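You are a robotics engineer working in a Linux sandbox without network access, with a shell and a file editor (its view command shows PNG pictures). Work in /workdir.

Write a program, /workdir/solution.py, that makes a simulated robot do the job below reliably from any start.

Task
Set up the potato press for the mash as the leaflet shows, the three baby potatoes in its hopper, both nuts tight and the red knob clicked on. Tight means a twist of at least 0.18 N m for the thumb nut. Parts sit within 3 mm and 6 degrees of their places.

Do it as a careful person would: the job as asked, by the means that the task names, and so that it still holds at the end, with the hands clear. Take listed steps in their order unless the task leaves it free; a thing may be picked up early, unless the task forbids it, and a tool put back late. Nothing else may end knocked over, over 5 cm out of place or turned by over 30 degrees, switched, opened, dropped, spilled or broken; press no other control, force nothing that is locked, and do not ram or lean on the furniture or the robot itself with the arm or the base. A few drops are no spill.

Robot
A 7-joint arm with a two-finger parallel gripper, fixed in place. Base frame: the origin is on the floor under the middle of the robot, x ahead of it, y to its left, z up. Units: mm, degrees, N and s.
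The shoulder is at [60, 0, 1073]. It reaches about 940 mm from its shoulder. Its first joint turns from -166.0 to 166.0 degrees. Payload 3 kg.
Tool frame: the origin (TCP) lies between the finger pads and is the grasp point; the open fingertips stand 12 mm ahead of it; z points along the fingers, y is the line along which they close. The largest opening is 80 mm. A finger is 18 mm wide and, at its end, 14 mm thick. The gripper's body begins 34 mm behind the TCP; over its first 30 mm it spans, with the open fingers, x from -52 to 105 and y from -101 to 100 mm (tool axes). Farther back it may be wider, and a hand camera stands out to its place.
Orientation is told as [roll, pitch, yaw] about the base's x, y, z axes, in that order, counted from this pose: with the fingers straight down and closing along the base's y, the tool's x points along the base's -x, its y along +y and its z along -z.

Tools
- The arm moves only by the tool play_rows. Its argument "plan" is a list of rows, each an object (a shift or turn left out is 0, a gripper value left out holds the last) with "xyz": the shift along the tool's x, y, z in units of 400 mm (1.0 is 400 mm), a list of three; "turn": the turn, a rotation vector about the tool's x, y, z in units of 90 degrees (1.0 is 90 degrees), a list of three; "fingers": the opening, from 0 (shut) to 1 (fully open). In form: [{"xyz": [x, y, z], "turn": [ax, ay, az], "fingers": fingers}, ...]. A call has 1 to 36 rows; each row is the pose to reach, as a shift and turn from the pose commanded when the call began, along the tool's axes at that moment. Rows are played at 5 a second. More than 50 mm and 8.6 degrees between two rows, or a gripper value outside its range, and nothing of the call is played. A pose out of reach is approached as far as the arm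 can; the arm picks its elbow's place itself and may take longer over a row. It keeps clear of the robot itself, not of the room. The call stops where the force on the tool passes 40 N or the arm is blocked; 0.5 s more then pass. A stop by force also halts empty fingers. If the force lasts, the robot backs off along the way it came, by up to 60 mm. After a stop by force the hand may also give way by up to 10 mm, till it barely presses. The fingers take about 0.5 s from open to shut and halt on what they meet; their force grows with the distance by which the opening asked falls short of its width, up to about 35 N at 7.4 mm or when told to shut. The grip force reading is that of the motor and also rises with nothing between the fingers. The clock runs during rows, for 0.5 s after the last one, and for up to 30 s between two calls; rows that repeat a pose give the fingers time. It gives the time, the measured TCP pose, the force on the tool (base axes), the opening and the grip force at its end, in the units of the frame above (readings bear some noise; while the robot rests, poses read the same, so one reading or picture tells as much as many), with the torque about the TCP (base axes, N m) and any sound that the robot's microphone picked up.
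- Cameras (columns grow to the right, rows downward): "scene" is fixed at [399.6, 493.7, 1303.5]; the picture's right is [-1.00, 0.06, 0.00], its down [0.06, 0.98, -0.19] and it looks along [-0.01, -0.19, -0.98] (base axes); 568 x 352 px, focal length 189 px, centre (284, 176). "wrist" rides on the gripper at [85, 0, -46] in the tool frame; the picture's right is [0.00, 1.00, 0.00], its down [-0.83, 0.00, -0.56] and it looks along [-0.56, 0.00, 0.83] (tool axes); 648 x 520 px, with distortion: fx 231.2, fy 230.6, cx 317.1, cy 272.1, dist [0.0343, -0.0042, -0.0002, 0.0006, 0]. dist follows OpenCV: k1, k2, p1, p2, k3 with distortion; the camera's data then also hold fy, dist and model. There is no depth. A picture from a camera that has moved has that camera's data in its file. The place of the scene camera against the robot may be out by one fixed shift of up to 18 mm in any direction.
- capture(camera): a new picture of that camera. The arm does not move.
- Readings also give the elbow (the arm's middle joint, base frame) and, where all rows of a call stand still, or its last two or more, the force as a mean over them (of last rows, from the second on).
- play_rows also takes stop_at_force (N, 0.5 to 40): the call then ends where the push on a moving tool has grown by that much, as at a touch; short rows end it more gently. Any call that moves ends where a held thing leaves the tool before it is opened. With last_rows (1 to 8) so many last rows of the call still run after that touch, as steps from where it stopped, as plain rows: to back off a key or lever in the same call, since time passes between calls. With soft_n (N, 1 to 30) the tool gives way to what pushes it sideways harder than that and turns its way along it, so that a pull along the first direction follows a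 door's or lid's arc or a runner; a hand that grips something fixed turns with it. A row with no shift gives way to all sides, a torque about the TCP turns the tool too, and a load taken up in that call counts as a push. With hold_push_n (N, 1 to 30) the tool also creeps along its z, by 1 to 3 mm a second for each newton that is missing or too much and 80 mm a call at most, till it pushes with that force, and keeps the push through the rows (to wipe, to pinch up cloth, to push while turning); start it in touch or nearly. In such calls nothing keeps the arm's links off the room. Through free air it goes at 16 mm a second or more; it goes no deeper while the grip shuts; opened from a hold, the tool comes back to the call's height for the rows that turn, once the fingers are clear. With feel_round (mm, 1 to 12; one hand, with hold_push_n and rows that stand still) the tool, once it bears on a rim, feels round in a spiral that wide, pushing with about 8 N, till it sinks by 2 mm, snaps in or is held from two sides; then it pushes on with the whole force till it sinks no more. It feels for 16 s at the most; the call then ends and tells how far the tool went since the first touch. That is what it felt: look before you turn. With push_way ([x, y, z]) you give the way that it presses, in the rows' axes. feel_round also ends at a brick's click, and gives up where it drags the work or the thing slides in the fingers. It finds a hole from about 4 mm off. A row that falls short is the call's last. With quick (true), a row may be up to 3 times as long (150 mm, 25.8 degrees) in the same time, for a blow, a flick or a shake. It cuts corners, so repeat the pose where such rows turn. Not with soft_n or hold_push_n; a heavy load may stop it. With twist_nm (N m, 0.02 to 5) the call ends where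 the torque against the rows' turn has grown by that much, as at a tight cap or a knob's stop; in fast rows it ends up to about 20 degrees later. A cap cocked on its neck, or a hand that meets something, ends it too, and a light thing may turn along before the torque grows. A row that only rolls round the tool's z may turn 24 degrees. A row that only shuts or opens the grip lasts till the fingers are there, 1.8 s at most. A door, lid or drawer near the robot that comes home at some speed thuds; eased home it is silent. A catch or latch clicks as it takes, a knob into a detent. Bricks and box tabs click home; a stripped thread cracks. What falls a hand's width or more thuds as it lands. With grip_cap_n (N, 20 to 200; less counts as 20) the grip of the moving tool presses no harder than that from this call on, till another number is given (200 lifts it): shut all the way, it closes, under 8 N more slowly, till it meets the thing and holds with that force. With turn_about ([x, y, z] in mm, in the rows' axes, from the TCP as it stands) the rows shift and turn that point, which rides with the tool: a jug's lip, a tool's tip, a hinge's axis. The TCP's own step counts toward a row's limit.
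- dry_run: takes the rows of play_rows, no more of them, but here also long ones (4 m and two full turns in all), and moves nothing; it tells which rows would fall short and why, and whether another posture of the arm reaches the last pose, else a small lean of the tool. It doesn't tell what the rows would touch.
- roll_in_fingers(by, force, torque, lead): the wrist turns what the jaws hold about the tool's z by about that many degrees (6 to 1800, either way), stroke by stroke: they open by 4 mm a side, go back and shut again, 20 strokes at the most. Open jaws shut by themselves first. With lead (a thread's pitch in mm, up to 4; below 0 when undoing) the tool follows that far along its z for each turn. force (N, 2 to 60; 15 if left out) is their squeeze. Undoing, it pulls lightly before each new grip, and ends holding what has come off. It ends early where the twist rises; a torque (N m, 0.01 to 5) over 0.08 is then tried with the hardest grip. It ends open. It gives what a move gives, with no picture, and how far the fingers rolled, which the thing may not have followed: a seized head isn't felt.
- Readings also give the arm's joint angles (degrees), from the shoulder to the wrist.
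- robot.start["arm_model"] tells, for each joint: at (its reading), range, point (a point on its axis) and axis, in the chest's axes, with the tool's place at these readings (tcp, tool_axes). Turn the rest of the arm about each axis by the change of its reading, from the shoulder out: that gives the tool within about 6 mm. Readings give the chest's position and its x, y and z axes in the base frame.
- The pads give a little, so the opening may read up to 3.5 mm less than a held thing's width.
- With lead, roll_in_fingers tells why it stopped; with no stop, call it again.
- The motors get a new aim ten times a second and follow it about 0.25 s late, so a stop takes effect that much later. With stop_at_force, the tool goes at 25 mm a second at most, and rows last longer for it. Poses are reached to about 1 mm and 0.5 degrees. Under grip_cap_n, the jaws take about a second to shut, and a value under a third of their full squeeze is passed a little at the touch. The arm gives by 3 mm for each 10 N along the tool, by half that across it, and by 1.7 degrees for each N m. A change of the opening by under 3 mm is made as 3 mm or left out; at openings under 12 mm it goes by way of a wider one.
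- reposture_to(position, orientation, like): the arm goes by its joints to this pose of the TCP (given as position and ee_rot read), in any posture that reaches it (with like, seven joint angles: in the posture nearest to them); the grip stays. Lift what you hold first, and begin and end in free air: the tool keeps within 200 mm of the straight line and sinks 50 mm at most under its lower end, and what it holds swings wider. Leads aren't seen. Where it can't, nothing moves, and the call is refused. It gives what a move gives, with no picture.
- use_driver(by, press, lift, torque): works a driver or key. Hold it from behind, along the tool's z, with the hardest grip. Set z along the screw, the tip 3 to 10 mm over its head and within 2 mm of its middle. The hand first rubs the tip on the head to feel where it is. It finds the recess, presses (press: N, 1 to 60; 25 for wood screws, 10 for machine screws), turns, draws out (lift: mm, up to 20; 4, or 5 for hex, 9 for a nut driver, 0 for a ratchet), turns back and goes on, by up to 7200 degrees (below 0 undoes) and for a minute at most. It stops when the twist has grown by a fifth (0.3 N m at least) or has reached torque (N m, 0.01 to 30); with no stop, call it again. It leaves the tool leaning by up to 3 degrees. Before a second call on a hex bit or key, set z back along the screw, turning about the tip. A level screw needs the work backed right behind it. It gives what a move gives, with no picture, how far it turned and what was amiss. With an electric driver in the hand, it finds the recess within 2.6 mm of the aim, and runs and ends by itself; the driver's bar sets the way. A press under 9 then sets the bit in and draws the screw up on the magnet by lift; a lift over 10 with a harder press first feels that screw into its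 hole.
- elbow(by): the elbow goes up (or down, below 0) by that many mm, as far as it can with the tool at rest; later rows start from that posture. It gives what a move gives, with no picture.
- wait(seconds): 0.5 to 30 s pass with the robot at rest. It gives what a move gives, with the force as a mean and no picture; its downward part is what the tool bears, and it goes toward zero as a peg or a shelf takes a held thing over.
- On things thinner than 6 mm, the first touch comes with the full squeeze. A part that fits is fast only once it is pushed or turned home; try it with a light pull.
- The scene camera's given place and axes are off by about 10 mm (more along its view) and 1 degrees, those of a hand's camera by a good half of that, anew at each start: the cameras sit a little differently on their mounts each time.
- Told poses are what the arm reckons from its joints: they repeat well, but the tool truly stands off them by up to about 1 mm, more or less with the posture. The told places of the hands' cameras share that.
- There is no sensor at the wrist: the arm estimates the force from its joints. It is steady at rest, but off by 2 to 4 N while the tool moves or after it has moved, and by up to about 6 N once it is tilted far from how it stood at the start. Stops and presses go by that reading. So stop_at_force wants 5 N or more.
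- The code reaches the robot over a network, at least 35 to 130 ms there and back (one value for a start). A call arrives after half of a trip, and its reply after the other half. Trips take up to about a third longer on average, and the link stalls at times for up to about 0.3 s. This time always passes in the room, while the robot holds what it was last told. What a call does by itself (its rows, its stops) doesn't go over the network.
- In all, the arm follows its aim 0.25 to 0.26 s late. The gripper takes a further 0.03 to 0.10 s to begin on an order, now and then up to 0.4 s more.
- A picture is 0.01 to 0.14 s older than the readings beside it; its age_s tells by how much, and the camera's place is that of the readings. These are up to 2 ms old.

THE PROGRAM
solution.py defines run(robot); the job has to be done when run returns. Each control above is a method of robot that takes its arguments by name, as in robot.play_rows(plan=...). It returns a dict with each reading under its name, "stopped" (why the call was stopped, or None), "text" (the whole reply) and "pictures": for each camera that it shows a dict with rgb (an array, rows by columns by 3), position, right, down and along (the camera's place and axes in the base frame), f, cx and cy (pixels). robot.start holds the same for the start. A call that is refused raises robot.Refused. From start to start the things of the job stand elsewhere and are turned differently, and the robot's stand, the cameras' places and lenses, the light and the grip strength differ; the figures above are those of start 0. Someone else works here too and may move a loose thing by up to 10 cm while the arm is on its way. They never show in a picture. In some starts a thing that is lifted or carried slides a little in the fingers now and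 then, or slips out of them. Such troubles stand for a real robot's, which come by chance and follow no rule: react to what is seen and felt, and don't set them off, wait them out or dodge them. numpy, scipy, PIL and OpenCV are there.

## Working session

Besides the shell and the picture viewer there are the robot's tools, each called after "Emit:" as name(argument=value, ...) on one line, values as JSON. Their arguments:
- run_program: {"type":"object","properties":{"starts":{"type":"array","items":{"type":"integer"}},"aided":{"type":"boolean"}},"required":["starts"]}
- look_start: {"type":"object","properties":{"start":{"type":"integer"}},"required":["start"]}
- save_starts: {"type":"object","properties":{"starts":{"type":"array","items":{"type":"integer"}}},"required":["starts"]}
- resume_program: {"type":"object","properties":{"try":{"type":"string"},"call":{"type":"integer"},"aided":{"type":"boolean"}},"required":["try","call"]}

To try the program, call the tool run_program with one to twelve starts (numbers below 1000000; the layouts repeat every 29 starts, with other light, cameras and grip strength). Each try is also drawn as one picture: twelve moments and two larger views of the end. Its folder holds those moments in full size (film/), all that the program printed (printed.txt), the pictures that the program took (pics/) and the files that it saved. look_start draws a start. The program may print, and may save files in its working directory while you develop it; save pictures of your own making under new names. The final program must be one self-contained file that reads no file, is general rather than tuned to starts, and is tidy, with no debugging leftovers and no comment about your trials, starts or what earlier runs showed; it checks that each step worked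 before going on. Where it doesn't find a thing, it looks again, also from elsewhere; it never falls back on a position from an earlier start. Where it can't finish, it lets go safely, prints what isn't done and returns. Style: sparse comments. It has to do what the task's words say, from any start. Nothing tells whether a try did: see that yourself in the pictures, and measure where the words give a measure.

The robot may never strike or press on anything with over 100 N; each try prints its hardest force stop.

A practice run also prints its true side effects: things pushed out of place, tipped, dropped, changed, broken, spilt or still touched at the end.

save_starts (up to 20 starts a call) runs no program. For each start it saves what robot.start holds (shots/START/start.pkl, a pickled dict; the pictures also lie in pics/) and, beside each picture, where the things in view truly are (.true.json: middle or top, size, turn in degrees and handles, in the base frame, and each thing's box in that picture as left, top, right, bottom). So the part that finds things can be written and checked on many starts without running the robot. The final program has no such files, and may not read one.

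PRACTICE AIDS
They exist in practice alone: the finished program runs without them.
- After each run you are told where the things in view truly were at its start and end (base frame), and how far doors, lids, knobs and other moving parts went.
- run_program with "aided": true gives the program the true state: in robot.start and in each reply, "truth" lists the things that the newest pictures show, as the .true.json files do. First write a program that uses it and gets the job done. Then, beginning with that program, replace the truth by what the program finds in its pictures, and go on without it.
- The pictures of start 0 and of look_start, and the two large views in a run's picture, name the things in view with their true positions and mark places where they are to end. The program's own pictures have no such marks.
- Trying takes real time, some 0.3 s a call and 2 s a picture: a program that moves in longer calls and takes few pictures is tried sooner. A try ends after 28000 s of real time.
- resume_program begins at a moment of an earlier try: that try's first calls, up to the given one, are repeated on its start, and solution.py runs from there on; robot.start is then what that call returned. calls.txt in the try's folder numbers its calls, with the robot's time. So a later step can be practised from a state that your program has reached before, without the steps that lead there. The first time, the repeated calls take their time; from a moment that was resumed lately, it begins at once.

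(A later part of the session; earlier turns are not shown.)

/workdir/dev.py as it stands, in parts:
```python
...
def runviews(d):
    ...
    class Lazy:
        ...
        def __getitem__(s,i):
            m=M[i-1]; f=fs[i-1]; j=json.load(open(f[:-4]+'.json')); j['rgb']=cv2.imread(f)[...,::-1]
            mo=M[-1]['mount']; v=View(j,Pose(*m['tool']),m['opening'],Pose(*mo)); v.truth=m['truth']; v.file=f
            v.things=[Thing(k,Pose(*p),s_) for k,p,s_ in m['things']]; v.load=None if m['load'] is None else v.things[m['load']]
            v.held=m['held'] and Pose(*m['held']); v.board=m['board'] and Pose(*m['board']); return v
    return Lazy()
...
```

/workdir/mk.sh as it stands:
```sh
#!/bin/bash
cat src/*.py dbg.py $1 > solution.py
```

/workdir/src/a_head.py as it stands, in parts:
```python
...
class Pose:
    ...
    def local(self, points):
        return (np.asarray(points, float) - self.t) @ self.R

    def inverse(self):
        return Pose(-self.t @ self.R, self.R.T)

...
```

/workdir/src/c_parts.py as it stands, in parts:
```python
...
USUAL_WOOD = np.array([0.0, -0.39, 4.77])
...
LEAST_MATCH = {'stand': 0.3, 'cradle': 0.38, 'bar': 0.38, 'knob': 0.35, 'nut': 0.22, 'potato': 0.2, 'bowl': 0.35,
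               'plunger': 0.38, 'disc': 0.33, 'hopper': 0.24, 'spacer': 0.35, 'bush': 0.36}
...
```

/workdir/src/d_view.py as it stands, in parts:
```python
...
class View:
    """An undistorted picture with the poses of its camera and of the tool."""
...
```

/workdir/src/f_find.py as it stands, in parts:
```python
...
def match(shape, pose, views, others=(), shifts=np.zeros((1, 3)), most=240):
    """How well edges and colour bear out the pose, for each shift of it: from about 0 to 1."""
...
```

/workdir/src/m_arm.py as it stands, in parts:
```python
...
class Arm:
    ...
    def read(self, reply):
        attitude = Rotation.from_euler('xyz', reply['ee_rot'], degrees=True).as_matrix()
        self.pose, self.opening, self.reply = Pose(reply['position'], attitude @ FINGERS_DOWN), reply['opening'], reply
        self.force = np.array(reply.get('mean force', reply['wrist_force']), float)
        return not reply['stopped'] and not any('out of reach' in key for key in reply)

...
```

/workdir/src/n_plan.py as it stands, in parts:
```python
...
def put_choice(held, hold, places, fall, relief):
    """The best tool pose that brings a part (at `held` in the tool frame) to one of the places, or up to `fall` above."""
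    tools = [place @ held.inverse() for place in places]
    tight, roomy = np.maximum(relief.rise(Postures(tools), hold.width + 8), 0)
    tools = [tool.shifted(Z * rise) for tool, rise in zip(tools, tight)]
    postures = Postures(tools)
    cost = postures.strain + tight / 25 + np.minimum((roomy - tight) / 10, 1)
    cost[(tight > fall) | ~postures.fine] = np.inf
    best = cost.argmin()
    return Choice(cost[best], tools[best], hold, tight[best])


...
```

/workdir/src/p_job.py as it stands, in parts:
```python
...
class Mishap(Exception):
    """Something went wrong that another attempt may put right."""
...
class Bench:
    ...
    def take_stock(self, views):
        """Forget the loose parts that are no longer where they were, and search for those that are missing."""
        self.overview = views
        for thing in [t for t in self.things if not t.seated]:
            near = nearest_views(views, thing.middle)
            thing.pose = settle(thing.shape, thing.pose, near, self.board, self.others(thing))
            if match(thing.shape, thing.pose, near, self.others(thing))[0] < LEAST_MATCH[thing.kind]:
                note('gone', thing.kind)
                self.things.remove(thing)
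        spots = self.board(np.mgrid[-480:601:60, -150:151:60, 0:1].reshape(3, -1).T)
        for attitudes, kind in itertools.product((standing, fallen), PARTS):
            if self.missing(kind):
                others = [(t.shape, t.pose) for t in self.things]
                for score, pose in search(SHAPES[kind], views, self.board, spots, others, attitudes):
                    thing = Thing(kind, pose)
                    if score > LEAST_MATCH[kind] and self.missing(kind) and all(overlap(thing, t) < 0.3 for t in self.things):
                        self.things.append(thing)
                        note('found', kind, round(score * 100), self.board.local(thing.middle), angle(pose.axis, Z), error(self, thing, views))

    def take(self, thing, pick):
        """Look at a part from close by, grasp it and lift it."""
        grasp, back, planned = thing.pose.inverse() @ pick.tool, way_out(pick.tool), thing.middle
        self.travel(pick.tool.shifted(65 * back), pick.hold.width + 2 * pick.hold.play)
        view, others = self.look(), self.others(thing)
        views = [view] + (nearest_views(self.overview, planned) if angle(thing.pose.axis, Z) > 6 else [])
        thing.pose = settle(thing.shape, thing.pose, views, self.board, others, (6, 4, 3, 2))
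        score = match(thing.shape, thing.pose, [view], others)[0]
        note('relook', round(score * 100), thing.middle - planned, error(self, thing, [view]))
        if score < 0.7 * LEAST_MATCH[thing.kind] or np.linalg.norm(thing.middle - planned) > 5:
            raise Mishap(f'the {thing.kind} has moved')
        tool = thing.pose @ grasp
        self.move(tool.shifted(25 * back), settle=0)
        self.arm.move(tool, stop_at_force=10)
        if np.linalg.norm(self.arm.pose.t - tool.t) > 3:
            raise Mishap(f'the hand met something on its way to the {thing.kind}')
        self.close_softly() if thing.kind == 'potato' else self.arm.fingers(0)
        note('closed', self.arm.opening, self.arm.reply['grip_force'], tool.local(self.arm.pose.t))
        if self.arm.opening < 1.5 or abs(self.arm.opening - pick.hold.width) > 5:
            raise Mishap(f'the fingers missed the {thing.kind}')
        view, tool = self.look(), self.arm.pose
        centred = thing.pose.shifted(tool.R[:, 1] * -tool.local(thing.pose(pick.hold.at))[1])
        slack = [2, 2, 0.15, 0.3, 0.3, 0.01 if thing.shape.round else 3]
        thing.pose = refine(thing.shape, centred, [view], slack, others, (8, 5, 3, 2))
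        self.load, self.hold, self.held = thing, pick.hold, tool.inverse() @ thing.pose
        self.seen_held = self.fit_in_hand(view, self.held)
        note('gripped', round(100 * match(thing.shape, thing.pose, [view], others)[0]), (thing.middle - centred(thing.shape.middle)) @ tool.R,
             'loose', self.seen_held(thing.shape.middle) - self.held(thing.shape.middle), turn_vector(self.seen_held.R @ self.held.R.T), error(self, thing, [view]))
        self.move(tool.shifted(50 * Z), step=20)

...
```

```bash
cd /workdir && cut -c1-170 runs/024_*/log.txt
```

```text
[1] stand 0.5 [700.4 -54.2 792. ] -0.1
[12] stand [697.9 -50.8 791.3] -0.0 63.0 [ -2.4 -36.4 450.3]
[12] found cradle 72 [214.9  75.    4.9] 0.0 ERR [0.3 0.7 0.8] t0
[12] found bar 74 [204.9 -31.9   5.8] 0.0 ERR [0.1 0.7 0.9] t0
[12] found knob 87 [451.8 -98.3   1.2] 0.0 ERR [0.6 0.6 0.5] t0
[12] found nut 69 [ 317.5 -100.1    7. ] 0.0 ERR [0.3 0.3 0.7] t0
[12] found nut 68 [ 377.6 -100.1    7. ] 0.0 ERR [0.4 0.4 0.7] t0
[12] found potato 49 [-158.8  -91.8   14.2] 0.0 ERR [0.8 0.9 0.5] t35
[12] found potato 41 [-256.6 -107.8   14.3] 0.0 ERR [-0.1 -0.8  0.5] t35
[12] found potato 39 [-201.1  -43.8   14.2] 0.0 ERR [0.9 0.6 0.5] t35
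[12] found bowl 70 [-344.2   64.4   23.5] 0.0 ERR [0.6 1.6 0.2] t0
[12] found plunger 61 [470.3  19.5  34. ] 0.0 ERR [0.8 0.  0.7] t0
[12] found disc 75 [-398.8  -61.8   12.6] 0.0 ERR [-0.2  0.9  0.1] t0
[12] found hopper 48 [-194.7   69.9   37.1] 0.0 ERR [0.2 1.1 0.6] t0
[12] found spacer 50 [ 194.8 -100.    28. ] 0.0 ERR [0.2 0.5 0.7] t0
[12] found spacer 49 [  78.8 -103.9   27.9] 0.0 ERR [0.  0.5 0.8] t0
[12] found bush 73 [ 131.7 -122.     9.6] 0.0 ERR [0.2 0.4 0.2] t0
[12] ===== bowl t 35.3
[12] pick [-344.2   64.4   23.5] lean 10.0 cost 0.1
[13] relook 3 [-0.4 -0.8 -0. ] ERR [-12.  -24.6   0.2] t0
[13] MISHAP the bowl has moved {'stopped': None, 'mean force': [0.72, -0.25, 0.71], 'moment': [-0.07, 0.22, 0.04], 'opening': 21.0, 'grip_force': 0.2}
[18] gone bowl
[18] found bowl 71 [-317.1   50.8   23.5] 0.0 ERR [1.3 1.7 0.2] t0
[18] ===== bowl t 88.1
[18] pick [-317.1   50.8   23.5] lean 10.0 cost 0.1
[19] relook 67 [-0.   0.7 -0.2] ERR [1.3 1.  0.4] t0
[19] closed 5.5 38.3 [ 0.   0.2 -0.9]
[20] gripped 0 [ 0.7 -0.1  0. ] loose [ 0.5  0.2 -0.6] [-0.4  0.1 -0. ] ERR [61.8 11.8 12.2] t0
[21] in hand 1 1 [ 0.7 -0.2  0. ] [ 0.7 -0.  -0. ] 5.4 ERR [ -1.9 -64.1   0.1] t1
[21] stand 67 [-0.4 -0.6  0.1] rise 0.0 lean 10.8
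[21] down 0.8 [ 1.1  0.4 -0.9]  
[21] released 
[22] seat 2 1 [0.1 2.1 0.3] 0.4 true [63.3 15.   2.4] t10
[22] MISHAP the bowl does not sit {'stopped': None, 'mean force': [-0.05, 0.41, 0.9], 'moment': [-0.12, -0.05, -0.19], 'opening': 13.3, 'grip_force': 0.1}
[27] gone bowl
[27] found bowl 66 [29.9 57.3 39. ] 9.8 ERR [0.8 0.7 0.7] t10
[27] ===== bowl t 130.0
[27] pick [29.9 57.3 39. ] lean 10.8 cost 0.1
[28] relook 66 [0.  0.1 0.3] ERR [0.8 0.6 0.5] t10
[28] closed 3.6 38.3 [ 0.5 -0.7 -1.2]
[29] gripped 56 [-0.7  0.7 -0.2] loose [ 0.4 -0.1 -0.2] [0.2 0.3 0. ] ERR [0.1 0.6 1.3] t10
[30] in hand 50 66 [0.2 0.3 0.2] [-0.8 -0.1  0.1] 3.6 ERR [-0.3  0.2 -1.3] t1
[30] stand 56 [-0.9 -0.  -0.1] rise 0.0 lean 11.1
[30] down 0.2 [ 1.5 -1.   1. ]  
[30] released 
[31] seat 73 57 [-0.6  1.  -0.3] 0.3 true [-0.6  0.6  0.4] t0
[31] ===== spacer t 155.0
[31] pick [ 195.  -100.    27.9] lean 0.0 cost 0.0
[32] relook 59 [0.  0.7 0. ] ERR [0.2 0.  0.7] t0
[32] closed 20.7 38.0 [0.1 0.4 0.8]
[33] gripped 59 [-0.1 -0.3  0. ] loose [ 0.3 -0.   0. ] [-0.  -1.1  0. ] ERR [ 0.2 -0.1  0.8] t0
[34] in hand 45 46 [ 0.1 -0.  -0. ] [ 0.4 -0.1  0. ] 20.7 ERR [-0.7  0.7 -0.3] t0
[34] stand 50 [ 0.3 -0.6  0. ] rise 86.4 lean 0.2
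[34] down 0.2 [-0.9  1.4  1.2]  
[34] released 
[35] seat 54 49 [ 0.4 -0.4  0.1] 0.2 true [0.3 0.7 0.9] t0
[35] ===== spacer t 183.3
[35] pick [  79.  -104.1   27.9] lean 0.0 cost 0.0
[36] relook 59 [-0.4  0.1  0.1] ERR [0.7 0.6 0.7] t0
[36] closed 20.8 38.3 [-0.5  0.4 -0.7]
[37] gripped 64 [-1.1 -0.4 -0. ] loose [ 0.5 -0.  -0.2] [-0.1 -1.3  0. ] ERR [-0.2  0.   0.7] t0
[38] in hand 52 53 [ 0.5  0.1 -0. ] [ 0.   0.2 -0. ] 20.8 ERR [-0.   0.  -1.4] t0
[38] stand 45 [-0.1  0.2 -0. ] rise 85.0 lean 0.2
[38] down -0.2 [0.4 0.9 0.7]  
[38] released thud
[39] seat 31 32 [-0.1  0.7  0.2] 0.6 true [0.4 0.7 0.9] t0
[39] ===== cradle t 207.2
[39] pick [215.   74.7   4.9] lean 0.0 cost 0.1
[40] relook 67 [-0.1  0.5  0.1] ERR [0.6 0.2 0.8] t0
[40] closed 12.2 37.8 [ 0.6 -0.2  0.3]
[41] gripped 47 [0.9 0.4 0. ] loose [-0. -0.  0.] [0. 0. 0.] ERR [0.3 0.2 0.8] t0
[42] in hand 54 53 [-0.2 -0.2  0.1] [ 0.2  0.  -0. ] 12.0 ERR [ 0.3 -0.5 -0.8] t0
[42] stand 64 [-0.1 -1.  -0. ] rise 0.0 lean 0.1
[42] down 0.3 [1.1 0.8 1.9]  
[42] released 
[43] seat 56 48 [ 0.1  0.7 -0. ] 0.2 true [-0.2 -0.1  0.9] t0
[43] ===== hopper t 231.9
[43] pick [-194.5   69.8   37. ] lean 0.0 cost 0.0
[44] relook 57 [0.3 0.6 0. ] ERR [0.  0.7 0.6] t0
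[44] closed 4.0 37.9 [ 1.2 -0.   0.8]
[45] gripped 0 [-0.1 -0.4  0. ] loose [-0.1 -0.2  0.2] [ 0.3  0.2 -0. ] ERR [-57.4  46.6   0.9] t0
[46] in hand 0 2 [ 1.   0.  -0.2] [0.  1.3 0. ] 4.0 ERR [ 1.4 72.4 -0.5] t1
[46] stand 40 [-0.2 -0.   0. ] rise 0.0 lean 0.4
[46] down 2.0 [0.5 0.4 5.7] stopped in row 7: the force on the tool changed by as much a 
[46] down 1.7 [0.9 0.6 6.2]  
[46] released 
[47] seat 4 0 [ 1.  -0.3 -0. ] 2.6 true [-156.6   19.5  -62.2] t97
[47] MISHAP the hopper does not sit {'stopped': None, 'mean force': [1.55, -0.17, 0.2], 'moment': [-0.15, 0.02, -0.24], 'opening': 12.0, 'grip_force': 0.0}
[52] gone hopper
[52] found hopper 59 [ 245.6 -181.1   46.4] 91.5 ERR [ -516.7 -1023.7  -791.7] t90
[52] ===== hopper t 269.5
[52] pick [ 245.6 -181.1   46.4] lean 64.0 cost 2.1
[53] relook 0 [ 0.   0.2 -0.1] ERR [ -516.7 -1023.8  -791.6] t90
[53] MISHAP the hopper has moved {'stopped': None, 'mean force': [-0.36, -0.2, -0.64], 'moment': [-0.52, -0.3, -0.39], 'opening': 20.8, 'grip_force': 0.1}
[58] ===== hopper t 320.7
[58] pick [ 245.3 -180.6   46.7] lean 64.2 cost 2.2
[59] relook 0 [-0.   0.1 -0.1] ERR [ -517.2 -1024.   -791.9] t90
[59] MISHAP the hopper has moved {'stopped': None, 'mean force': [0.86, -0.18, -1.72], 'moment': [-0.51, 0.06, -0.2], 'opening': 20.4, 'grip_force': 0.1}
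[64] ===== hopper t 343.6
[64] pick [ 245.6 -180.4   47.2] lean 64.3 cost 2.2
[65] relook 0 [0. 0. 1.] ERR [ -517.4 -1023.7  -793.4] t90
[65] MISHAP the hopper has moved {'stopped': None, 'mean force': [-0.8, -0.66, 1.48], 'moment': [-0.5, -0.39, -0.2], 'opening': 20.6, 'grip_force': 0.0}
```

View /workdir/runs/024_start62/film.png

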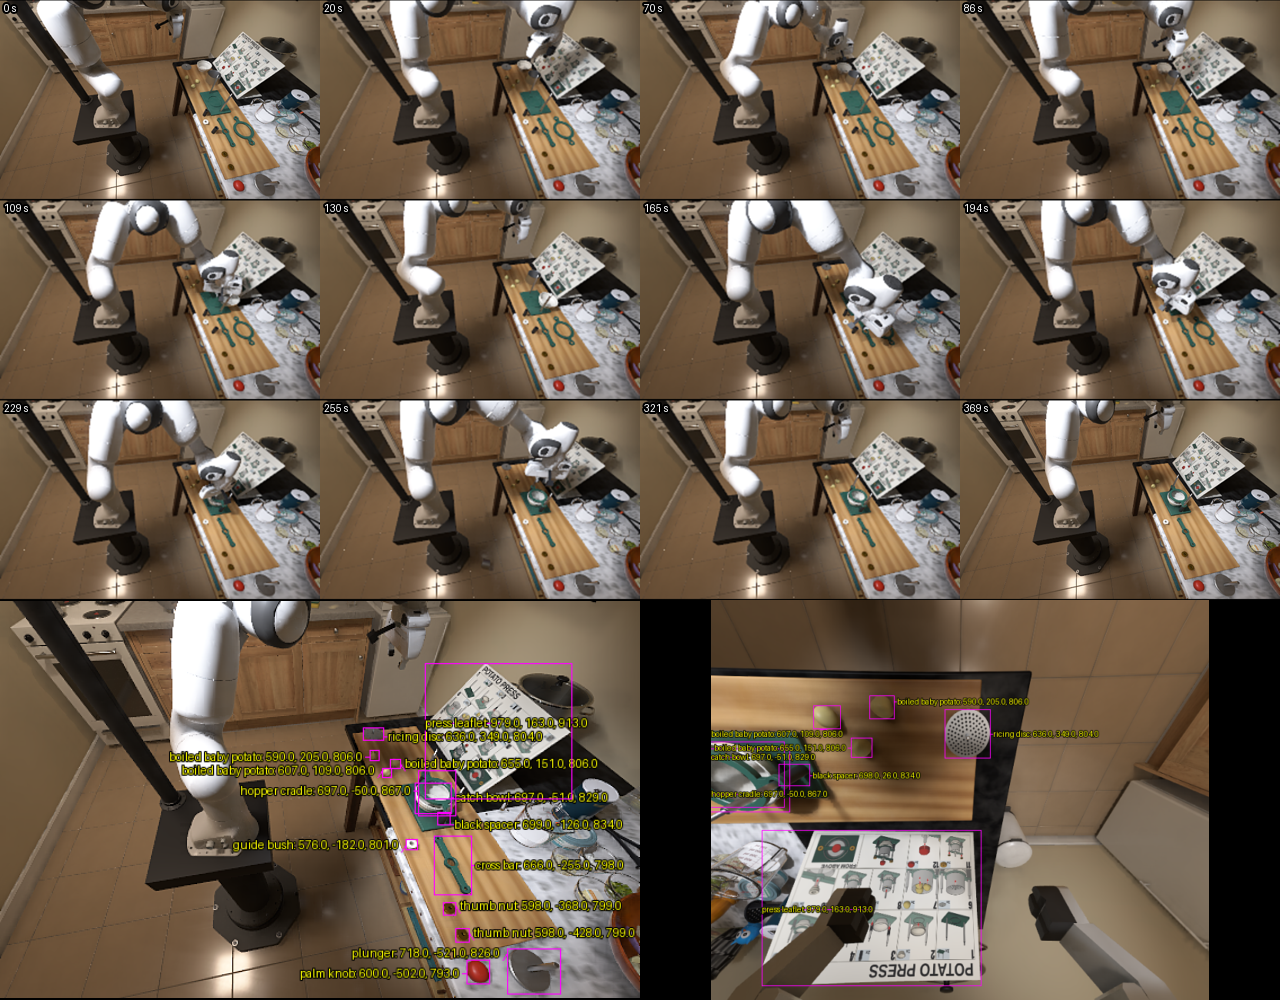

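```bash
cd /workdir && python - <<'E'
s=open('src/p_job.py').read()
s=s.replace("-tool.local(thing.pose(pick.hold.at))[1])","-tool.local(thing.pose(grasp.t))[1])")
s=s.replace('''        self.load, self.hold, self.held = thing, pick.hold, tool.inverse() @ thing.pose
''','''        if match(thing.shape, thing.pose, [view], others)[0] < 0.4 * LEAST_MATCH[thing.kind]:
            raise Mishap(f'the {thing.kind} is not held as planned')
        self.load, self.hold, self.held = thing, pick.hold, tool.inverse() @ thing.pose
''')
s=s.replace("np.mgrid[-480:601:60, -150:151:60, 0:1]","np.mgrid[-480:601:60, -125:176:60, 0:1]")
open('src/p_job.py','w').write(s)
s=open('src/n_plan.py').read()
s=s.replace("cost = postures.strain + tight / 25 +","cost = postures.strain + tight / 25 + 2 * (tight > 70) +")
open('src/n_plan.py','w').write(s)
E
./mk.sh
```

```text
(no output)
```

Emit:
run_program(starts=[62,63,64], aided=true)

```text
start 62: the program ran to its end; ended at 992 s after 394 calls; force stops 0; side effects: none; picture: runs/025_start62/film.png
truly, at the start (base frame, mm): catch bowl middle [763.0, 295.0, 815.0], turned -90.0 degrees; black spacer middle [594.0, -129.0, 820.0], turned 145.0 degrees; black spacer middle [598.0, -245.0, 820.0], turned -90.0 degrees; hopper cradle middle [773.0, -265.0, 797.0], turned -90.0 degrees; steel hopper middle [768.0, 145.0, 829.0], turned -90.0 degrees; ricing disc middle [636.0, 349.0, 804.0], turned -173.0 degrees; boiled baby potato middle [590.0, 205.0, 806.0], turned -92.0 degrees; boiled baby potato middle [655.0, 151.0, 806.0], turned -22.0 degrees; boiled baby potato middle [607.0, 109.0, 806.0], turned 47.0 degrees; plunger middle [718.0, -521.0, 826.0], turned -78.0 degrees; cross bar middle [666.0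, -255.0, 798.0], turned -90.0 degrees; guide bush middle [576.0, -182.0, 801.0], turned 138.0 degrees; thumb nut middle [598.0, -368.0, 799.0], turned -90.0 degrees; thumb nut middle [598.0, -428.0, 799.0], turned -90.0 degrees; palm knob middle [600.0, -502.0, 793.0], turned -168.0 degrees
truly, at the end (base frame, mm): catch bowl middle [699.0, -50.0, 829.0], turned -110.0 degrees; black spacer middle [697.0, -126.0, 834.0], turned 144.0 degrees; hopper cradle middle [698.0, -51.0, 867.0], turned -90.0 degrees; steel hopper middle [698.0, -50.0, 901.0], turned -100.0 degrees; plunger middle [698.0, -52.0, 956.0], turned -38.0 degrees; cross bar middle [698.0, -50.0, 955.0], turned -90.0 degrees; guide bush middle [698.0, -51.0, 960.0], turned 148.0 degrees; thumb nut middle [698.0, -126.0, 968.0], turned -36.0 degrees; thumb nut middle [698.0, 26.0, 968.0], turned -21.0 degrees; palm knob middle [698.0, -52.0, 1005.0], turned 162.0 degrees; press stand middle [698.0, -50.0, 881.0], turned -90.0 degrees; long pastry board middle [698.0, -50.0, 786.0], turned -90.0 degrees; measuring jug middle [946.0, -184.0, 833.0], turned -65.0 degrees; press leaflet middle [979.0, 163.0, 913.0], turned -92.0 degrees

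start 63: the program ran to its end; ended at 339 s after 137 calls; force stops 0; side effects: none; picture: runs/025_start63/film.png
truly, at the start (base frame, mm): catch bowl middle [144.0, 827.0, 815.0], turned 36.0 degrees; black spacer middle [309.0, 367.0, 820.0], turned 66.0 degrees; black spacer middle [346.0, 334.0, 820.0], turned 4.0 degrees; hopper cradle middle [557.0, 395.0, 797.0], turned -45.0 degrees; steel hopper middle [264.0, 681.0, 829.0], turned -45.0 degrees; ricing disc middle [16.0, 693.0, 804.0], turned 35.0 degrees; boiled baby potato middle [95.0, 598.0, 806.0], turned -47.0 degrees; boiled baby potato middle [180.0, 605.0, 806.0], turned 23.0 degrees; boiled baby potato middle [176.0, 542.0, 806.0], turned 92.0 degrees; plunger middle [621.0, 246.0, 838.0], turned -45.0 degrees; cross bar middle [474.0, 326.0, 798.0], turned -45.0 degrees; guide bush middle [462.0, 243.0, 801.0], turned -45.0 degrees; thumb nut middle [555.0, 86.0, 790.0], turned -152.0 degrees; thumb nut middle [673.0, 141.0, 787.0], turned -163.0 degrees; palm knob middle [689.0, 315.0, 805.0], turned -45.0 degrees; press stand middle [352.0, 494.0, 881.0], turned -45.0 degrees
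truly, at the end (base frame, mm): catch bowl middle [352.0, 493.0, 829.0], turned 19.0 degrees; black spacer middle [298.0, 548.0, 834.0], turned -80.0 degrees; black spacer middle [406.0, 440.0, 834.0], turned 110.0 degrees; hopper cradle middle [349.0, 511.0, 871.0], turned -55.0 degrees; steel hopper middle [264.0, 681.0, 829.0], turned -45.0 degrees; ricing disc middle [16.0, 693.0, 804.0], turned 35.0 degrees; boiled baby potato middle [95.0, 598.0, 806.0], turned -47.0 degrees; boiled baby potato middle [180.0, 605.0, 806.0], turned 23.0 degrees; boiled baby potato middle [176.0, 542.0, 806.0], turned 92.0 degrees; plunger middle [621.0, 246.0, 838.0], turned -45.0 degrees; cross bar middle [475.0, 326.0, 798.0], turned -45.0 degrees; guide bush middle [462.0, 243.0, 801.0], turned -45.0 degrees; thumb nut middle [556.0, 87.0, 789.0], turned -151.0 degrees; thumb nut middle [673.0, 141.0, 787.0], turned -163.0 degrees; palm knob middle [689.0, 315.0, 805.0], turned -45.0 degrees; press leaflet middle [402.0, 874.0, 913.0], turned -47.0 degrees
Stopped, as the cradle could not be fitted. Not done: cradle, hopper, disc, potato, potato, potato, plunger, bar, bush, nut, nut, knob

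start 64: the program ran to its end; ended at 307 s after 152 calls; force stops 0; side effects: none; picture: runs/025_start64/film.png
truly, at the start (base frame, mm): catch bowl middle [225.0, 713.0, 815.0], turned -45.0 degrees; black spacer middle [400.0, 311.0, 820.0], turned 87.0 degrees; black spacer middle [703.0, 75.0, 808.0], turned -151.0 degrees; hopper cradle middle [628.0, 324.0, 797.0], turned -45.0 degrees; steel hopper middle [334.0, 610.0, 829.0], turned -45.0 degrees; ricing disc middle [71.0, 655.0, 804.0], turned 91.0 degrees; boiled baby potato middle [166.0, 527.0, 806.0], turned -47.0 degrees; boiled baby potato middle [250.0, 534.0, 806.0], turned 23.0 degrees; boiled baby potato middle [246.0, 471.0, 806.0], turned 92.0 degrees; plunger middle [692.0, 175.0, 838.0], turned -45.0 degrees; cross bar middle [545.0, 255.0, 798.0], turned -45.0 degrees; guide bush middle [646.0, 23.0, 790.0], turned -155.0 degrees; thumb nut middle [577.0, 127.0, 799.0], turned -45.0 degrees; thumb nut middle [619.0, 85.0, 799.0], turned -45.0 degrees; palm knob middle [771.0, 121.0, 793.0], turned 130.0 degrees; press stand middle [423.0, 423.0, 881.0], turned -45.0 degrees
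truly, at the end (base frame, mm): catch bowl middle [424.0, 423.0, 829.0], turned -62.0 degrees; black spacer middle [369.0, 477.0, 834.0], turned -137.0 degrees; black spacer middle [477.0, 368.0, 834.0], turned -45.0 degrees; hopper cradle middle [628.0, 324.0, 797.0], turned -45.0 degrees; steel hopper middle [334.0, 610.0, 829.0], turned -45.0 degrees; ricing disc middle [71.0, 656.0, 804.0], turned 91.0 degrees; boiled baby potato middle [166.0, 527.0, 806.0], turned -47.0 degrees; boiled baby potato middle [250.0, 534.0, 806.0], turned 23.0 degrees; boiled baby potato middle [246.0, 471.0, 806.0], turned 92.0 degrees; plunger middle [692.0, 175.0, 838.0], turned -45.0 degrees; cross bar middle [545.0, 255.0, 798.0], turned -45.0 degrees; guide bush middle [646.0, 23.0, 790.0], turned -155.0 degrees; thumb nut middle [577.0, 127.0, 799.0], turned -45.0 degrees; thumb nut middle [619.0, 85.0, 799.0], turned -45.0 degrees; palm knob middle [771.0, 121.0, 793.0], turned 130.0 degrees
Stopped, as the cradle could not be fitted. Not done: cradle, hopper, disc, potato, potato, potato, plunger, bar, bush, nut, nut, knob
```

```bash
cd /workdir && tail -n +18 runs/025_start63/log.txt | cut -c1-150
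```

```text
[12] ===== bowl t 36.6
[12] pick [-382.9   86.7   23.5] lean 10.0 cost 0.1
[13] relook 69 [ 0.9 -1.1 -0.1] ERR [-0.1  1.8 -1.3] t0
[13] closed 5.2 35.3 [-0.2 -0.2 -0.5]
[14] gripped 53 [ 0.5  1.2 -0.1] loose [-0.5 -0.5  0.8] [ 0.4 -0.5 -0. ] ERR [-1.1  1.9 -1.2] t0
[15] in hand 39 47 [ 0.1 -0.   0.2] [-0.4  0.1  0. ] 5.2 ERR [-1.3 -0.3  1.2] t0
[15] stand 54 [ 0.8 -1.3  0.1] rise 0.0 lean 9.9
[15] down -0.2 [-0.5  0.9 -1. ]  
[15] released 
[16] seat 50 50 [ 0.1 -0.1 -0.2] 0.1 true [-0.6  0.8 -1.3] t0
[16] ===== spacer t 89.0
[16] pick [ 108.1 -116.9   27.9] lean 55.0 cost 1.9
[17] relook 80 [-0.4  0.9  0.1] ERR [ 0.5 -1.8 -1. ] t0
[17] closed 20.7 35.4 [ 0.8 -0.3  0.9]
[18] gripped 57 [-0.3 -0.2 -0.5] loose [ 0.2 -0.  -0.2] [ 0.  -0.1  0. ] ERR [ 0.2 -0.2 -1. ] t0
[19] in hand 55 47 [-0.7  0.5 -1.3] [ 0.3 -2.1  0.1] 20.6 ERR [-0.6  0.5  0.5] t1
[19] stand 0 [0.2 0.1 0. ] rise 27.9 lean 54.8
[19] down -0.2 [-1.9 -2.   0.7]  
[19] released 
[20] seat 69 40 [ 1.3 -0.6  0.1] 0.8 true [-0.2  0.1 -0.8] t0
[20] ===== spacer t 129.8
[20] pick [  58.9 -120.    27.9] lean 55.0 cost 2.1
[21] relook 75 [ 1.1 -0.5  0.1] ERR [-1.1 -0.1 -1. ] t0
[21] closed 20.2 34.9 [-0.2 -0.4  0. ]
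[22] gripped 45 [ 0.6 -0.7  0.9] loose [-0.  0.  0.] [0.4 0.7 0.2] ERR [ 1.5 -0.3 -1. ] t0
[23] in hand 57 65 [ 0.8  0.4 -0.6] [0.7 1.6 0.2] 20.1 ERR [-1.1  0.8  0.2] t0
[23] stand 7 [-0.3 -0.2 -0. ] rise 30.7 lean 54.6
[23] down -0.2 [-0.6 -5.1  3.5]  
[23] released 
[24] seat 59 67 [ 1.2 -0.4  0. ] 0.4 true [ 0.6  0.1 -0.8] t0
[24] ===== cradle t 167.1
[24] pick [214.9  75.    4.8] lean 0.0 cost 0.0
[25] relook 68 [-0.1 -0.5  0.1] ERR [-0.1  0.6 -0.9] t0
[25] closed 13.7 35.1 [0.1 0.9 0.5]
[26] gripped 54 [0.2 1.5 0.1] loose [-0.2 -0.4  0.5] [ 0.3 -0.3  0. ] ERR [ 0.1  0.8 -0.9] t0
[27] in hand 5 27 [ 1.  -0.3  2.8] [-0.9  0.8  0. ] 12.0 ERR [ 0.3 -0.9  4.5] t2
[27] stand 61 [ 0. -1. -0.] rise 0.0 lean 0.4
[27] down 106.6 [ 0.4 -0.1 -0.2] stopped in row 6: the force on the tool changed by as much a 
[27] down 106.4 [ 1.6 -1.5  1.2] stopped in row 3: the force on the tool changed by as much a 
[27] felt [  4.6   0.  -43.7] 
[27] down 18.2 [-2.2  2.2  0.3] stopped in row 14: the force on the tool changed by as much  
[27] felt [ -4.8  12.  -22.4] stopped in row 5: it sank and bears again, or is held from two sides; 
[27] down -0.1 [-0.8 -2.1 -1.2] stopped in row 5: the force on the tool changed by as much a 
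[27] released 
[28] seat 3 3 [ 1.1 -0.1  0. ] 0.8 true [14.3 -9.6  3.2] t17
[28] MISHAP the cradle does not sit {'stopped': None, 'mean force': [0.46, -0.73, -0.53], 'moment': [0.05, -0.02, -0.18], 'opening': 20.6, 'grip_force
[33] gone cradle
[33] ===== cradle t 231.6
[33] MISHAP the cradle is not to be seen {'stopped': None, 'mean force': [-0.03, -1.98, 0.98], 'moment': [0.1, -0.02, -0.09], 'opening': 79.5, 'grip_f
[38] ===== cradle t 263.8
[38] MISHAP the cradle is not to be seen {'stopped': None, 'mean force': [-0.57, -3.17, -0.85], 'moment': [0.41, -0.18, -0.06], 'opening': 79.5, 'grip
[43] ===== cradle t 294.7
[43] MISHAP the cradle is not to be seen {'stopped': None, 'mean force': [-0.04, -1.22, 1.23], 'moment': [0.03, -0.14, -0.03], 'opening': 79.5, 'grip_
```

```bash
cd /workdir && tail -n +18 runs/025_start62/log.txt | grep -v -E "released $" | cut -c1-130 | sed 's/  */ /g' | tail -n +6; echo; sed -n '/===== cradle/,$p' runs/025_start64/log.txt | cut -c1-130 | head -14
```

```text
[15] in hand 56 57 [ 0.1 -0.2 0.1] [-0.2 0.1 0. ] 3.3 ERR [-1.7 -1.3 -0.6] t0
[15] stand 67 [-0.4 -0.4 -0. ] rise 0.0 lean 10.5
[15] down 0.2 [ 0.2 -0.6 -0.2] 
[16] seat 74 62 [ 0.4 1.3 -0.6] 0.3 true [1.4 2.5 0.1] t0
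[16] ===== spacer t 88.3
[16] pick [ 78.7 -103.9 27.9] lean 0.0 cost 0.0
[17] relook 60 [-0.5 -0. 0.1] ERR [0.6 0.5 0.4] t0
[17] closed 20.8 38.0 [0.3 0.2 0.1]
[18] gripped 59 [-0.3 -0.3 0. ] loose [ 0.4 -0. 0.1] [-0.1 -1.3 0. ] ERR [0.3 0.5 0.4] t0
[19] in hand 42 43 [ 0.2 -0. -0. ] [0. 0.1 0. ] 20.8 ERR [-1.1 0.3 0.1] t0
[19] stand 50 [ 0.4 -1.1 0. ] rise 85.8 lean 0.3
[19] down -0.1 [ 1. -0.7 2.5] 
[20] seat 46 40 [-0.1 0.6 0.1] 0.4 true [0.2 1.8 0.6] t0
[20] ===== spacer t 118.5
[20] pick [ 194.7 -100. 27.9] lean 55.0 cost 1.7
[21] relook 44 [-0.7 0.5 0.1] ERR [ 1. -0. 0.4] t0
[21] closed 20.2 38.2 [-0.9 0.2 0. ]
[22] gripped 39 [-0.2 -0.3 -0.3] loose [ 0.3 0. -0.2] [ 0.1 -0. 0. ] ERR [1. 0.3 0.4] t0
[23] in hand 28 46 [ 1.1 -0. 0.5] [ 0.7 -0.1 0.3] 20.2 ERR [-0.4 0.1 -0.7] t1
[23] stand 26 [ 1.2 -0.4 0. ] rise 31.3 lean 54.4
[23] down -0.4 [0.8 1.4 0. ] 
[24] seat 19 35 [ 3.7 -3.7 -0. ] 2.8 true [ 0.1 -1.4 0.6] t0
[24] ===== cradle t 152.9
[24] pick [214.9 75. 4.9] lean 0.0 cost 0.1
[25] relook 66 [-0.1 0.4 0. ] ERR [0.3 0.3 0.5] t0
[25] closed 12.2 38.1 [ 0.1 -0.6 -0.1]
[26] gripped 42 [0.7 1.2 0.1] loose [-0.1 -0. 0.1] [0. 0. 0.1] ERR [0.9 0. 0.6] t0
[27] in hand 51 56 [0.3 0.1 0.1] [0.2 0. 0.1] 12.2 ERR [-0.4 -0.9 -0.7] t0
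[27] stand 68 [ 0.4 -1. 0. ] rise 0.0 lean 0.3
[27] down -0.0 [ 0.9 -0.2 -1.9] 
[28] seat 64 59 [-0.3 0.3 -0.2] 0.0 true [-0.2 -0.2 0.6] t0
[28] ===== hopper t 178.8
[28] pick [-194.7 69.8 37.1] lean 0.0 cost 0.0
[29] relook 58 [0.2 0.1 0. ] ERR [0.2 1.1 0.3] t0
[29] closed 3.9 38.6 [-0.4 0.5 -0. ]
[30] gripped 56 [ 0.2 -1.7 0.2] loose [-0.1 0.2 0.3] [-0. 0.1 0. ] ERR [0.4 1. 0.5] t0
[31] in hand 39 44 [-0.1 -0.4 -0.1] [ 0.4 -0.1 0. ] 3.9 ERR [-0.9 0.6 -0.3] t0
[31] stand 61 [ 0.4 -0.5 0. ] rise 0.0 lean 0.4
[31] down 0.3 [-0.1 0.9 -1. ] 
[32] seat 46 43 [ 0.4 -0.2 -0.2] 0.2 true [1. 1. 0.5] t0
[32] ===== disc t 198.9
[32] pick [-398.8 -61.8 12.6] lean 0.0 cost 0.0
[33] relook 62 [-0. 1. -0.] ERR [-0.1 0. -0.1] t0
[33] closed 5.8 38.1 [-0.3 0.5 -0.3]
[34] gripped 44 [ 0.7 -0.4 -0.1] loose [ 0.1 0. -0.1] [-0. 0.3 0. ] ERR [ 0.1 0.7 -0.2] t0
[35] in hand 59 65 [ 0.2 -0.3 -0.3] [ 0.3 0.2 -0. ] 5.8 ERR [-0.3 0.2 -0.6] t0
[35] stand 52 [ 0.2 -0. 0. ] rise 6.4 lean 0.2
[35] down -0.3 [ 0.9 -0.3 -0.3] 
[36] seat 50 41 [-0. -1. -0.4] 0.5 true [-0.4 0.8 -0.9] t0
[36] ===== potato t 226.3
[36] pick [-201. -43.9 14.2] lean 0.0 cost 0.0
[37] relook 36 [-1. 0.5 0. ] ERR [1.9 0.3 0.2] t35
[37] closed 30.9 5.9 [ 1.1 -0.3 0.1]
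[38] gripped 24 [ 0.3 -0.6 0. ] loose [ 0.3 0. -1.2] [ 0. -0.3 -0. ] ERR [1.6 0.1 0.2] t36
[38] MISHAP stopped in row 1: the held thing left the tool; the commanded pose is now the measured one {'stopped': 'stopped in row
[38] parking potato [-240. 20. -0.]
[39] in hand 15 22 [-0.1 -0.1 -0.6] [ 0. -0. -0.] 30.8 ERR [-0.9 -1.4 -0.2] t36
[39] down 0.2 [2.2 0.5 0.8] 
[45] ===== potato t 288.5
[45] pick [-240.8 20.9 14.2] lean 0.0 cost 0.0
[46] relook 35 [-0.5 0.5 -0. ] ERR [ 0.8 -0.5 0.2] t36
[46] closed 29.8 5.2 [ 0.7 0.8 -0.3]
[47] gripped 24 [ 0.8 -0.9 0. ] loose [ 0.7 -0.2 -0.9] [ 0. -0.8 -0. ] ERR [1.1 0.2 0.2] t36
[48] in hand 51 52 [ 1. -0.1 -0.6] [-0. -0.8 0. ] 29.8 ERR [-0.8 -1.5 0.2] t36
[48] stand 63 [-0.4 -0.8 0.1] rise 55.2 lean 0.1
[48] down -0.3 [ 1.4 -1.6 1.2] 
[49] potato in hopper 49 [ 8.1 20.1 101.4] ERR [ 4.1 0.9 -1. ] t36
[49] potato in hopper 5 [-15.5 18.1 101.4] ERR [ 6.1 -22.6 -1. ] t36
[49] ===== potato t 349.2
[49] pick [-256.3 -107.9 14.3] lean 0.0 cost 0.0
[50] relook 50 [-0.6 -0.1 -0. ] ERR [ 0.6 -0.5 0.2] t35
[50] closed 31.2 2.0 [ 0.2 0.1 -0.2]
[51] gripped 35 [-0.9 -0.1 -0. ] loose [ 0.7 -0.2 -0.4] [ 0. -1.3 -0. ] ERR [ 0.1 -1.2 0.1] t35
[52] in hand 50 51 [ 1.1 -0.3 -0.3] [ 0.1 -1.1 0. ] 31.2 ERR [ 1. -0.2 0.2] t36
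[52] stand 62 [-0.2 -0.6 -0. ] rise 55.2 lean 0.1
[52] down -0.1 [1. 1.2 1.4] 
[53] potato in hopper 41 [ 7.3 20.2 101.4] ERR [ 4. 0.1 -1. ] t36
[53] potato in hopper 41 [-17.7 -15.6 101.4] ERR [ 2.8 1.1 -1. ] t35
[53] potato in hopper 8 [-21.5 5.8 101.3] ERR [-18.6 -2.7 -0.9] t35
[53] ===== potato t 388.5
[53] pick [-159.1 -91.9 14.2] lean 0.0 cost 0.0
[54] relook 37 [ 0.4 -0.1 0. ] ERR [0.7 0.8 0.2] t35
[54] closed 31.9 3.6 [ 0.1 -0.4 0.3]
[55] gripped 45 [ 0.7 -2.1 0. ] loose [ 1.2 0.3 -1.5] [0. 0.1 0. ] ERR [0.2 1.5 0.2] t35
[56] in hand 38 52 [ 0.3 -0.2 -1.4] [ 0. -0.1 -0. ] 31.9 ERR [-2.3 0.2 -0.2] t35
[56] stand 65 [-0.2 -0.5 0. ] rise 55.8 lean 0.1
[56] down 0.7 [ 0.6 -0.2 1.7] 
[57] potato in hopper 48 [ 8.2 20.3 101.4] ERR [ 3.9 1. -1. ] t36
[57] potato in hopper 37 [-17.2 -15.8 101.4] ERR [ 2.9 1.6 -1. ] t35
[57] potato in hopper 37 [ 18. -14. 101.4] ERR [ 0.2 -0.2 -1. ] t30
[57] ===== plunger t 421.7
[57] pick [470.2 19.8 34. ] lean 20.0 cost 0.3
[58] relook 56 [ 0.2 -0.1 0. ] ERR [0.4 0.1 0.4] t0
[58] closed 11.8 37.7 [-0.5 0.4 0.2]
[59] gripped 49 [-0.5 -0.6 0.2] loose [ 0.2 -0. 0.1] [-0. -0.3 0. ] ERR [0.1 0.6 0.5] t0
[60] in hand 48 62 [-1. 0.3 0. ] [-0.3 0.7 0. ] 11.8 ERR [-0.2 1. -0.9] t0
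[60] stand 38 [-0.4 0.7 -0. ] rise 0.0 lean 19.8
[60] down 0.8 [2. 0.4 2.7] 
[62] seat 61 50 [-0.9 0.7 0.7] 0.8 true [-0.1 1.1 1.9] t1
[62] ===== bar t 451.6
[62] pick [205. -32. 5.8] lean 10.0 cost 0.2
[63] relook 1 [ 0.3 -0. 0. ] ERR [-19. -59.2 0.6] t0
[63] MISHAP the bar has moved {'stopped': None, 'mean force': [2.24, -0.47, 2.65], 'moment': [0.06, 0.39, -0.07], 'opening': 35.2,
[68] gone bar
[68] found bar 77 [293.1 -60.2 5.8] 0.0 ERR [0.5 0.9 0.6] t0
[68] ===== bar t 472.7
[68] pick [293.1 -60.2 5.8] lean 10.0 cost 0.2
[69] relook 77 [-0.2 0.6 -0. ] ERR [0.8 0.3 0.6] t0
[69] closed 17.6 38.2 [-0.1 -0.5 -0.2]
[70] gripped 64 [-0.1 0.3 0. ] loose [-0.1 -0. 0.1] [ 0.2 -0.1 0. ] ERR [0.6 0.2 0.7] t0
[71] in hand 49 57 [ 0.4 -0.3 0.3] [ 0. 0. -0.1] 17.6 ERR [-0.6 -1. -0.6] t0
[71] stand 0 [ 0.5 -0.3 0. ] rise 0.0 lean 10.4
[71] down 0.8 [ 1.4 -0.2 1.1] 
[71] down 0.1 [0.7 2. 0.3] 
[72] seat 73 67 [ 0.2 0.4 -0.4] 0.9 true [ 0.8 -0.2 0.3] t0
[72] ===== bush t 509.3
[72] pick [ 131.8 -122. 9.3] lean 0.0 cost 0.0
[73] relook 80 [-0.5 0.4 0.2] ERR [ 0.7 0.2 -0.1] t0
[73] closed 28.3 38.5 [-0. 0.4 0.7]
[74] gripped 61 [ 0.2 -0.3 0. ] loose [-1. -0. 0.6] [ 0.1 -0.9 0. ] ERR [ 0.9 0.3 -0.1] t0
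[75] in hand 60 66 [-0.3 -0.1 0.5] [ 0. -0.4 0. ] 28.3 ERR [-1.1 -0.4 -0.1] t0
[75] stand 48 [ 0.2 -0. 0. ] rise 0.3 lean 0.3
[75] down -0.9 [-0.5 -0. 1.3] 
[75] down 0.1 [ 0.4 -0.2 1.5] 
[76] seat 76 76 [-0.1 -0.1 0.1] 0.5 true [0.3 0.8 0.5] t1
[76] ===== nut t 534.5
[76] pick [ 317.6 -100. 7. ] lean 0.0 cost 0.0
[77] relook 72 [-0.4 -0. 0. ] ERR [0.8 0.4 0.4] t0
[77] closed 25.6 38.2 [ 0.4 -0.1 -0.4]
[78] gripped 59 [ 0.2 -0.6 -0. ] loose [ 0.5 0. -0.3] [-0.2 0.6 0. ] ERR [0.8 0.2 0.4] t0
[79] in hand 45 52 [-0.4 0.7 0.2] [-0.1 -0. 0. ] 25.6 ERR [-0.1 -0.2 -0.4] t0
[79] stand 44 [-0.3 -0.2 0. ] rise 0.0 lean 0.1
[79] nut touch 175.0 [1.5 0.8 2.3]
[79] felt [-0.1 -0.1 0. ] stopped in row 5: it sank and bears again, or is held from two sides; 
[79] nut felt 175.0
[79] nut turned 174.0 25.5
[79] nut pulled [0. 0. 0.] [0.3 3. 0.5]
[79] rolled 172.0 720.0 None 
[79] rolled 170.4 720.0 None 
[79] rolled 168.4 531.0 the twist at the wrist rose to the torque asked for 
[79] tighten -20 [28. 8. 10. 28. 26. 30. 36.] 
[80] seat 62 58 [-0.6 -0. -0.1] 0.4 true [0.6 0.6 0.4] t0
[80] ===== nut t 737.2
[80] pick [ 377.5 -100. 7. ] lean 0.0 cost 0.0
[81] relook 70 [0.1 0. 0. ] ERR [0.3 0.3 0.4] t0
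[81] closed 25.6 38.0 [-0.2 0.9 0.3]
[82] gripped 59 [ 0.5 -0.6 -0. ] loose [ 0.1 -0. -0.1] [ 0. -0. 0.] ERR [0.8 0. 0.4] t0
[83] in hand 44 58 [-0.6 0.6 0.6] [-0.4 -0.3 0. ] 25.6 ERR [-0.4 -0.4 -0.7] t0
[83] stand 29 [ 0.4 -0.4 0. ] rise 0.0 lean 0.2
[83] nut touch 175.1 [-1.3 0.6 0.3]
[83] felt [ 0. 0.1 -0.1] stopped in row 5: it sank and bears again, or is held from two sides; 
[83] nut felt 175.0
[83] nut turned 174.3 25.5
[83] nut pulled [0. 0. 0.] [1.1 0. 0.6]
[83] rolled 172.7 720.0 None 
[83] rolled 170.6 720.0 None 
[83] rolled 169.3 640.0 the twist at the wrist rose to the torque asked for 
[83] tighten -15 [12. 18. 21. 25. 37. 34.] 
[84] seat 55 41 [-1.3 0. -0.5] 1.0 true [0.7 0.5 0.4] t0
[84] ===== knob t 956.8
[84] pick [451.7 -98. 1.2] lean 0.0 cost 0.1
[85] relook 77 [-0.2 -0.3 -0. ] ERR [0.5 0.8 0.2] t0
[85] closed 40.9 38.2 [ 0.4 -0.6 0.1]
[86] gripped 66 [-0.3 -0. -0. ] loose [ 0.4 0. -0.2] [-0.2 1.4 0. ] ERR [0.8 0.8 0.2] t0
[87] in hand 78 81 [ 0.3 -0.4 -0.4] [-0. 0. 0.] 40.9 ERR [-1.1 -0. -0.7] t0
[87] stand 57 [ 0.3 -0.4 0. ] rise 0.0 lean 0.2
[87] knob touch 200.4
[87] knob 10 199.4 40.9
[87] knob 15 198.6 40.9
[87] knob 20 199.0 snap 41.1
[88] seat 87 86 [-0.5 -1.1 0.9] 0.7 true [ 0.2 -0. 1.2] t1

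[31] ===== cradle t 195.8
[31] pick [214.9  75.    4.8] lean 0.0 cost 0.1
[32] relook 70 [-0.8 -0.2  0.1] ERR [ 1.4  0.1 -1. ] t0
[32] MISHAP the hand met something on its way to the cradle {'stopped': 'stopped in row 2: the arm was blocked; the commanded pose
[37] ===== cradle t 222.3
[37] pick [215.1  75.    4.8] lean 0.0 cost 0.1
[38] relook 68 [-1.2  0.1  0.1] ERR [ 1.6  0.  -0.9] t0
[38] MISHAP the hand met something on its way to the cradle {'stopped': 'stopped in row 3: the arm was blocked (forearm on somethi
[43] ===== cradle t 249.3
[43] pick [215.   74.8   4.7] lean 0.0 cost 0.1
[44] relook 70 [-0.8 -0.   0.2] ERR [ 1.5  0.1 -1. ] t0
[44] MISHAP the hand met something on its way to the cradle {'stopped': 'stopped in row 3: the arm was blocked (forearm on somethi
[49] ===== cradle t 276.8
[49] pick [215.1  74.9   4.8] lean 0.0 cost 0.1
```

```bash
cd /workdir && grep -E "MISHAP|=====|pick|down" runs/025_start64/log.txt | cut -c1-330 | head -24; python - <<'E'
import re
s=open('/workdir/dev.py').read()
s=s.replace("v=View(j,Pose(*m['tool']),m['opening'],Pose(*mo))","v=View(j,Pose(*m['tool']),m['opening'],Pose(*mo),M[-1].get('wood',USUAL_WOOD))")
s=s.replace("v.held=m['held'] and Pose(*m['held']);","v.held=m['held'] and Pose(*m['held']); v.seen_held=m.get('seen_held') and Pose(*m['seen_held']);")
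open('/workdir/dev.py','w').write(s)
E
```

```text
[12] ===== bowl t 37.3
[12] pick [-344.8   64.7   23.4] lean 11.2 cost 0.1
[15] down 0.4 [ 0.5  0.4 -1.4]  
[16] ===== spacer t 90.1
[16] pick [443.3 -48.2  16. ] lean 55.0 cost 2.1
[19] down -0.0 [ 0.3 -1.  -0.2]  
[20] ===== spacer t 129.5
[20] pick [ 62.7 -94.7  27.9] lean 55.0 cost 2.1
[22] MISHAP the spacer is not held as planned {'stopped': None, 'mean force': [0.7, 0.06, 0.8], 'moment': [-0.13, -0.21, 0.19], 'opening': 20.4, 'grip_force': 25.9}
[27] ===== spacer t 160.6
[27] pick [ 62.9 -94.5  27.9] lean 55.0 cost 2.1
[30] down -0.3 [ 0.6 -2.   0.5]  
[31] ===== cradle t 195.8
[31] pick [214.9  75.    4.8] lean 0.0 cost 0.1
[32] MISHAP the hand met something on its way to the cradle {'stopped': 'stopped in row 2: the arm was blocked; the commanded pose is now the measured one', 'moment': [-0.26, -0.06, 0.1], 'opening': 28.3, 'grip_force': 0.1, 'the forearm leant on something, up to 26 N': '', 'stops so far': 1, 'stopped in row 2': 'the arm was bloc
[37] ===== cradle t 222.3
[37] pick [215.1  75.    4.8] lean 0.0 cost 0.1
[38] MISHAP the hand met something on its way to the cradle {'stopped': 'stopped in row 3: the arm was blocked (forearm on something outside); the commanded pose is now the measured one', 'mean force': [0.14, -0.52, -0.14], 'moment': [-0.07, 0.0, 0.06], 'opening': 30.5, 'grip_force': 0.1, 'the forearm leant on something, up to 4
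[43] ===== cradle t 249.3
[43] pick [215.   74.8   4.7] lean 0.0 cost 0.1
[44] MISHAP the hand met something on its way to the cradle {'stopped': 'stopped in row 3: the arm was blocked (forearm on something outside); the commanded pose is now the measured one', 'mean force': [0.6, 2.21, 0.96], 'moment': [-0.18, 0.09, 0.07], 'opening': 30.5, 'grip_force': 0.0, 'the forearm leant on something, up to 38 
[49] ===== cradle t 276.8
[49] pick [215.1  74.9   4.8] lean 0.0 cost 0.1
[50] MISHAP the hand met something on its way to the cradle {'stopped': 'stopped in row 3: the arm was blocked (forearm on something outside); the commanded pose is now the measured one', 'mean force': [-0.44, 0.49, 0.68], 'moment': [-0.06, 0.05, -0.03], 'opening': 29.8, 'grip_force': 0.1, 'the forearm leant on something, up to 
```

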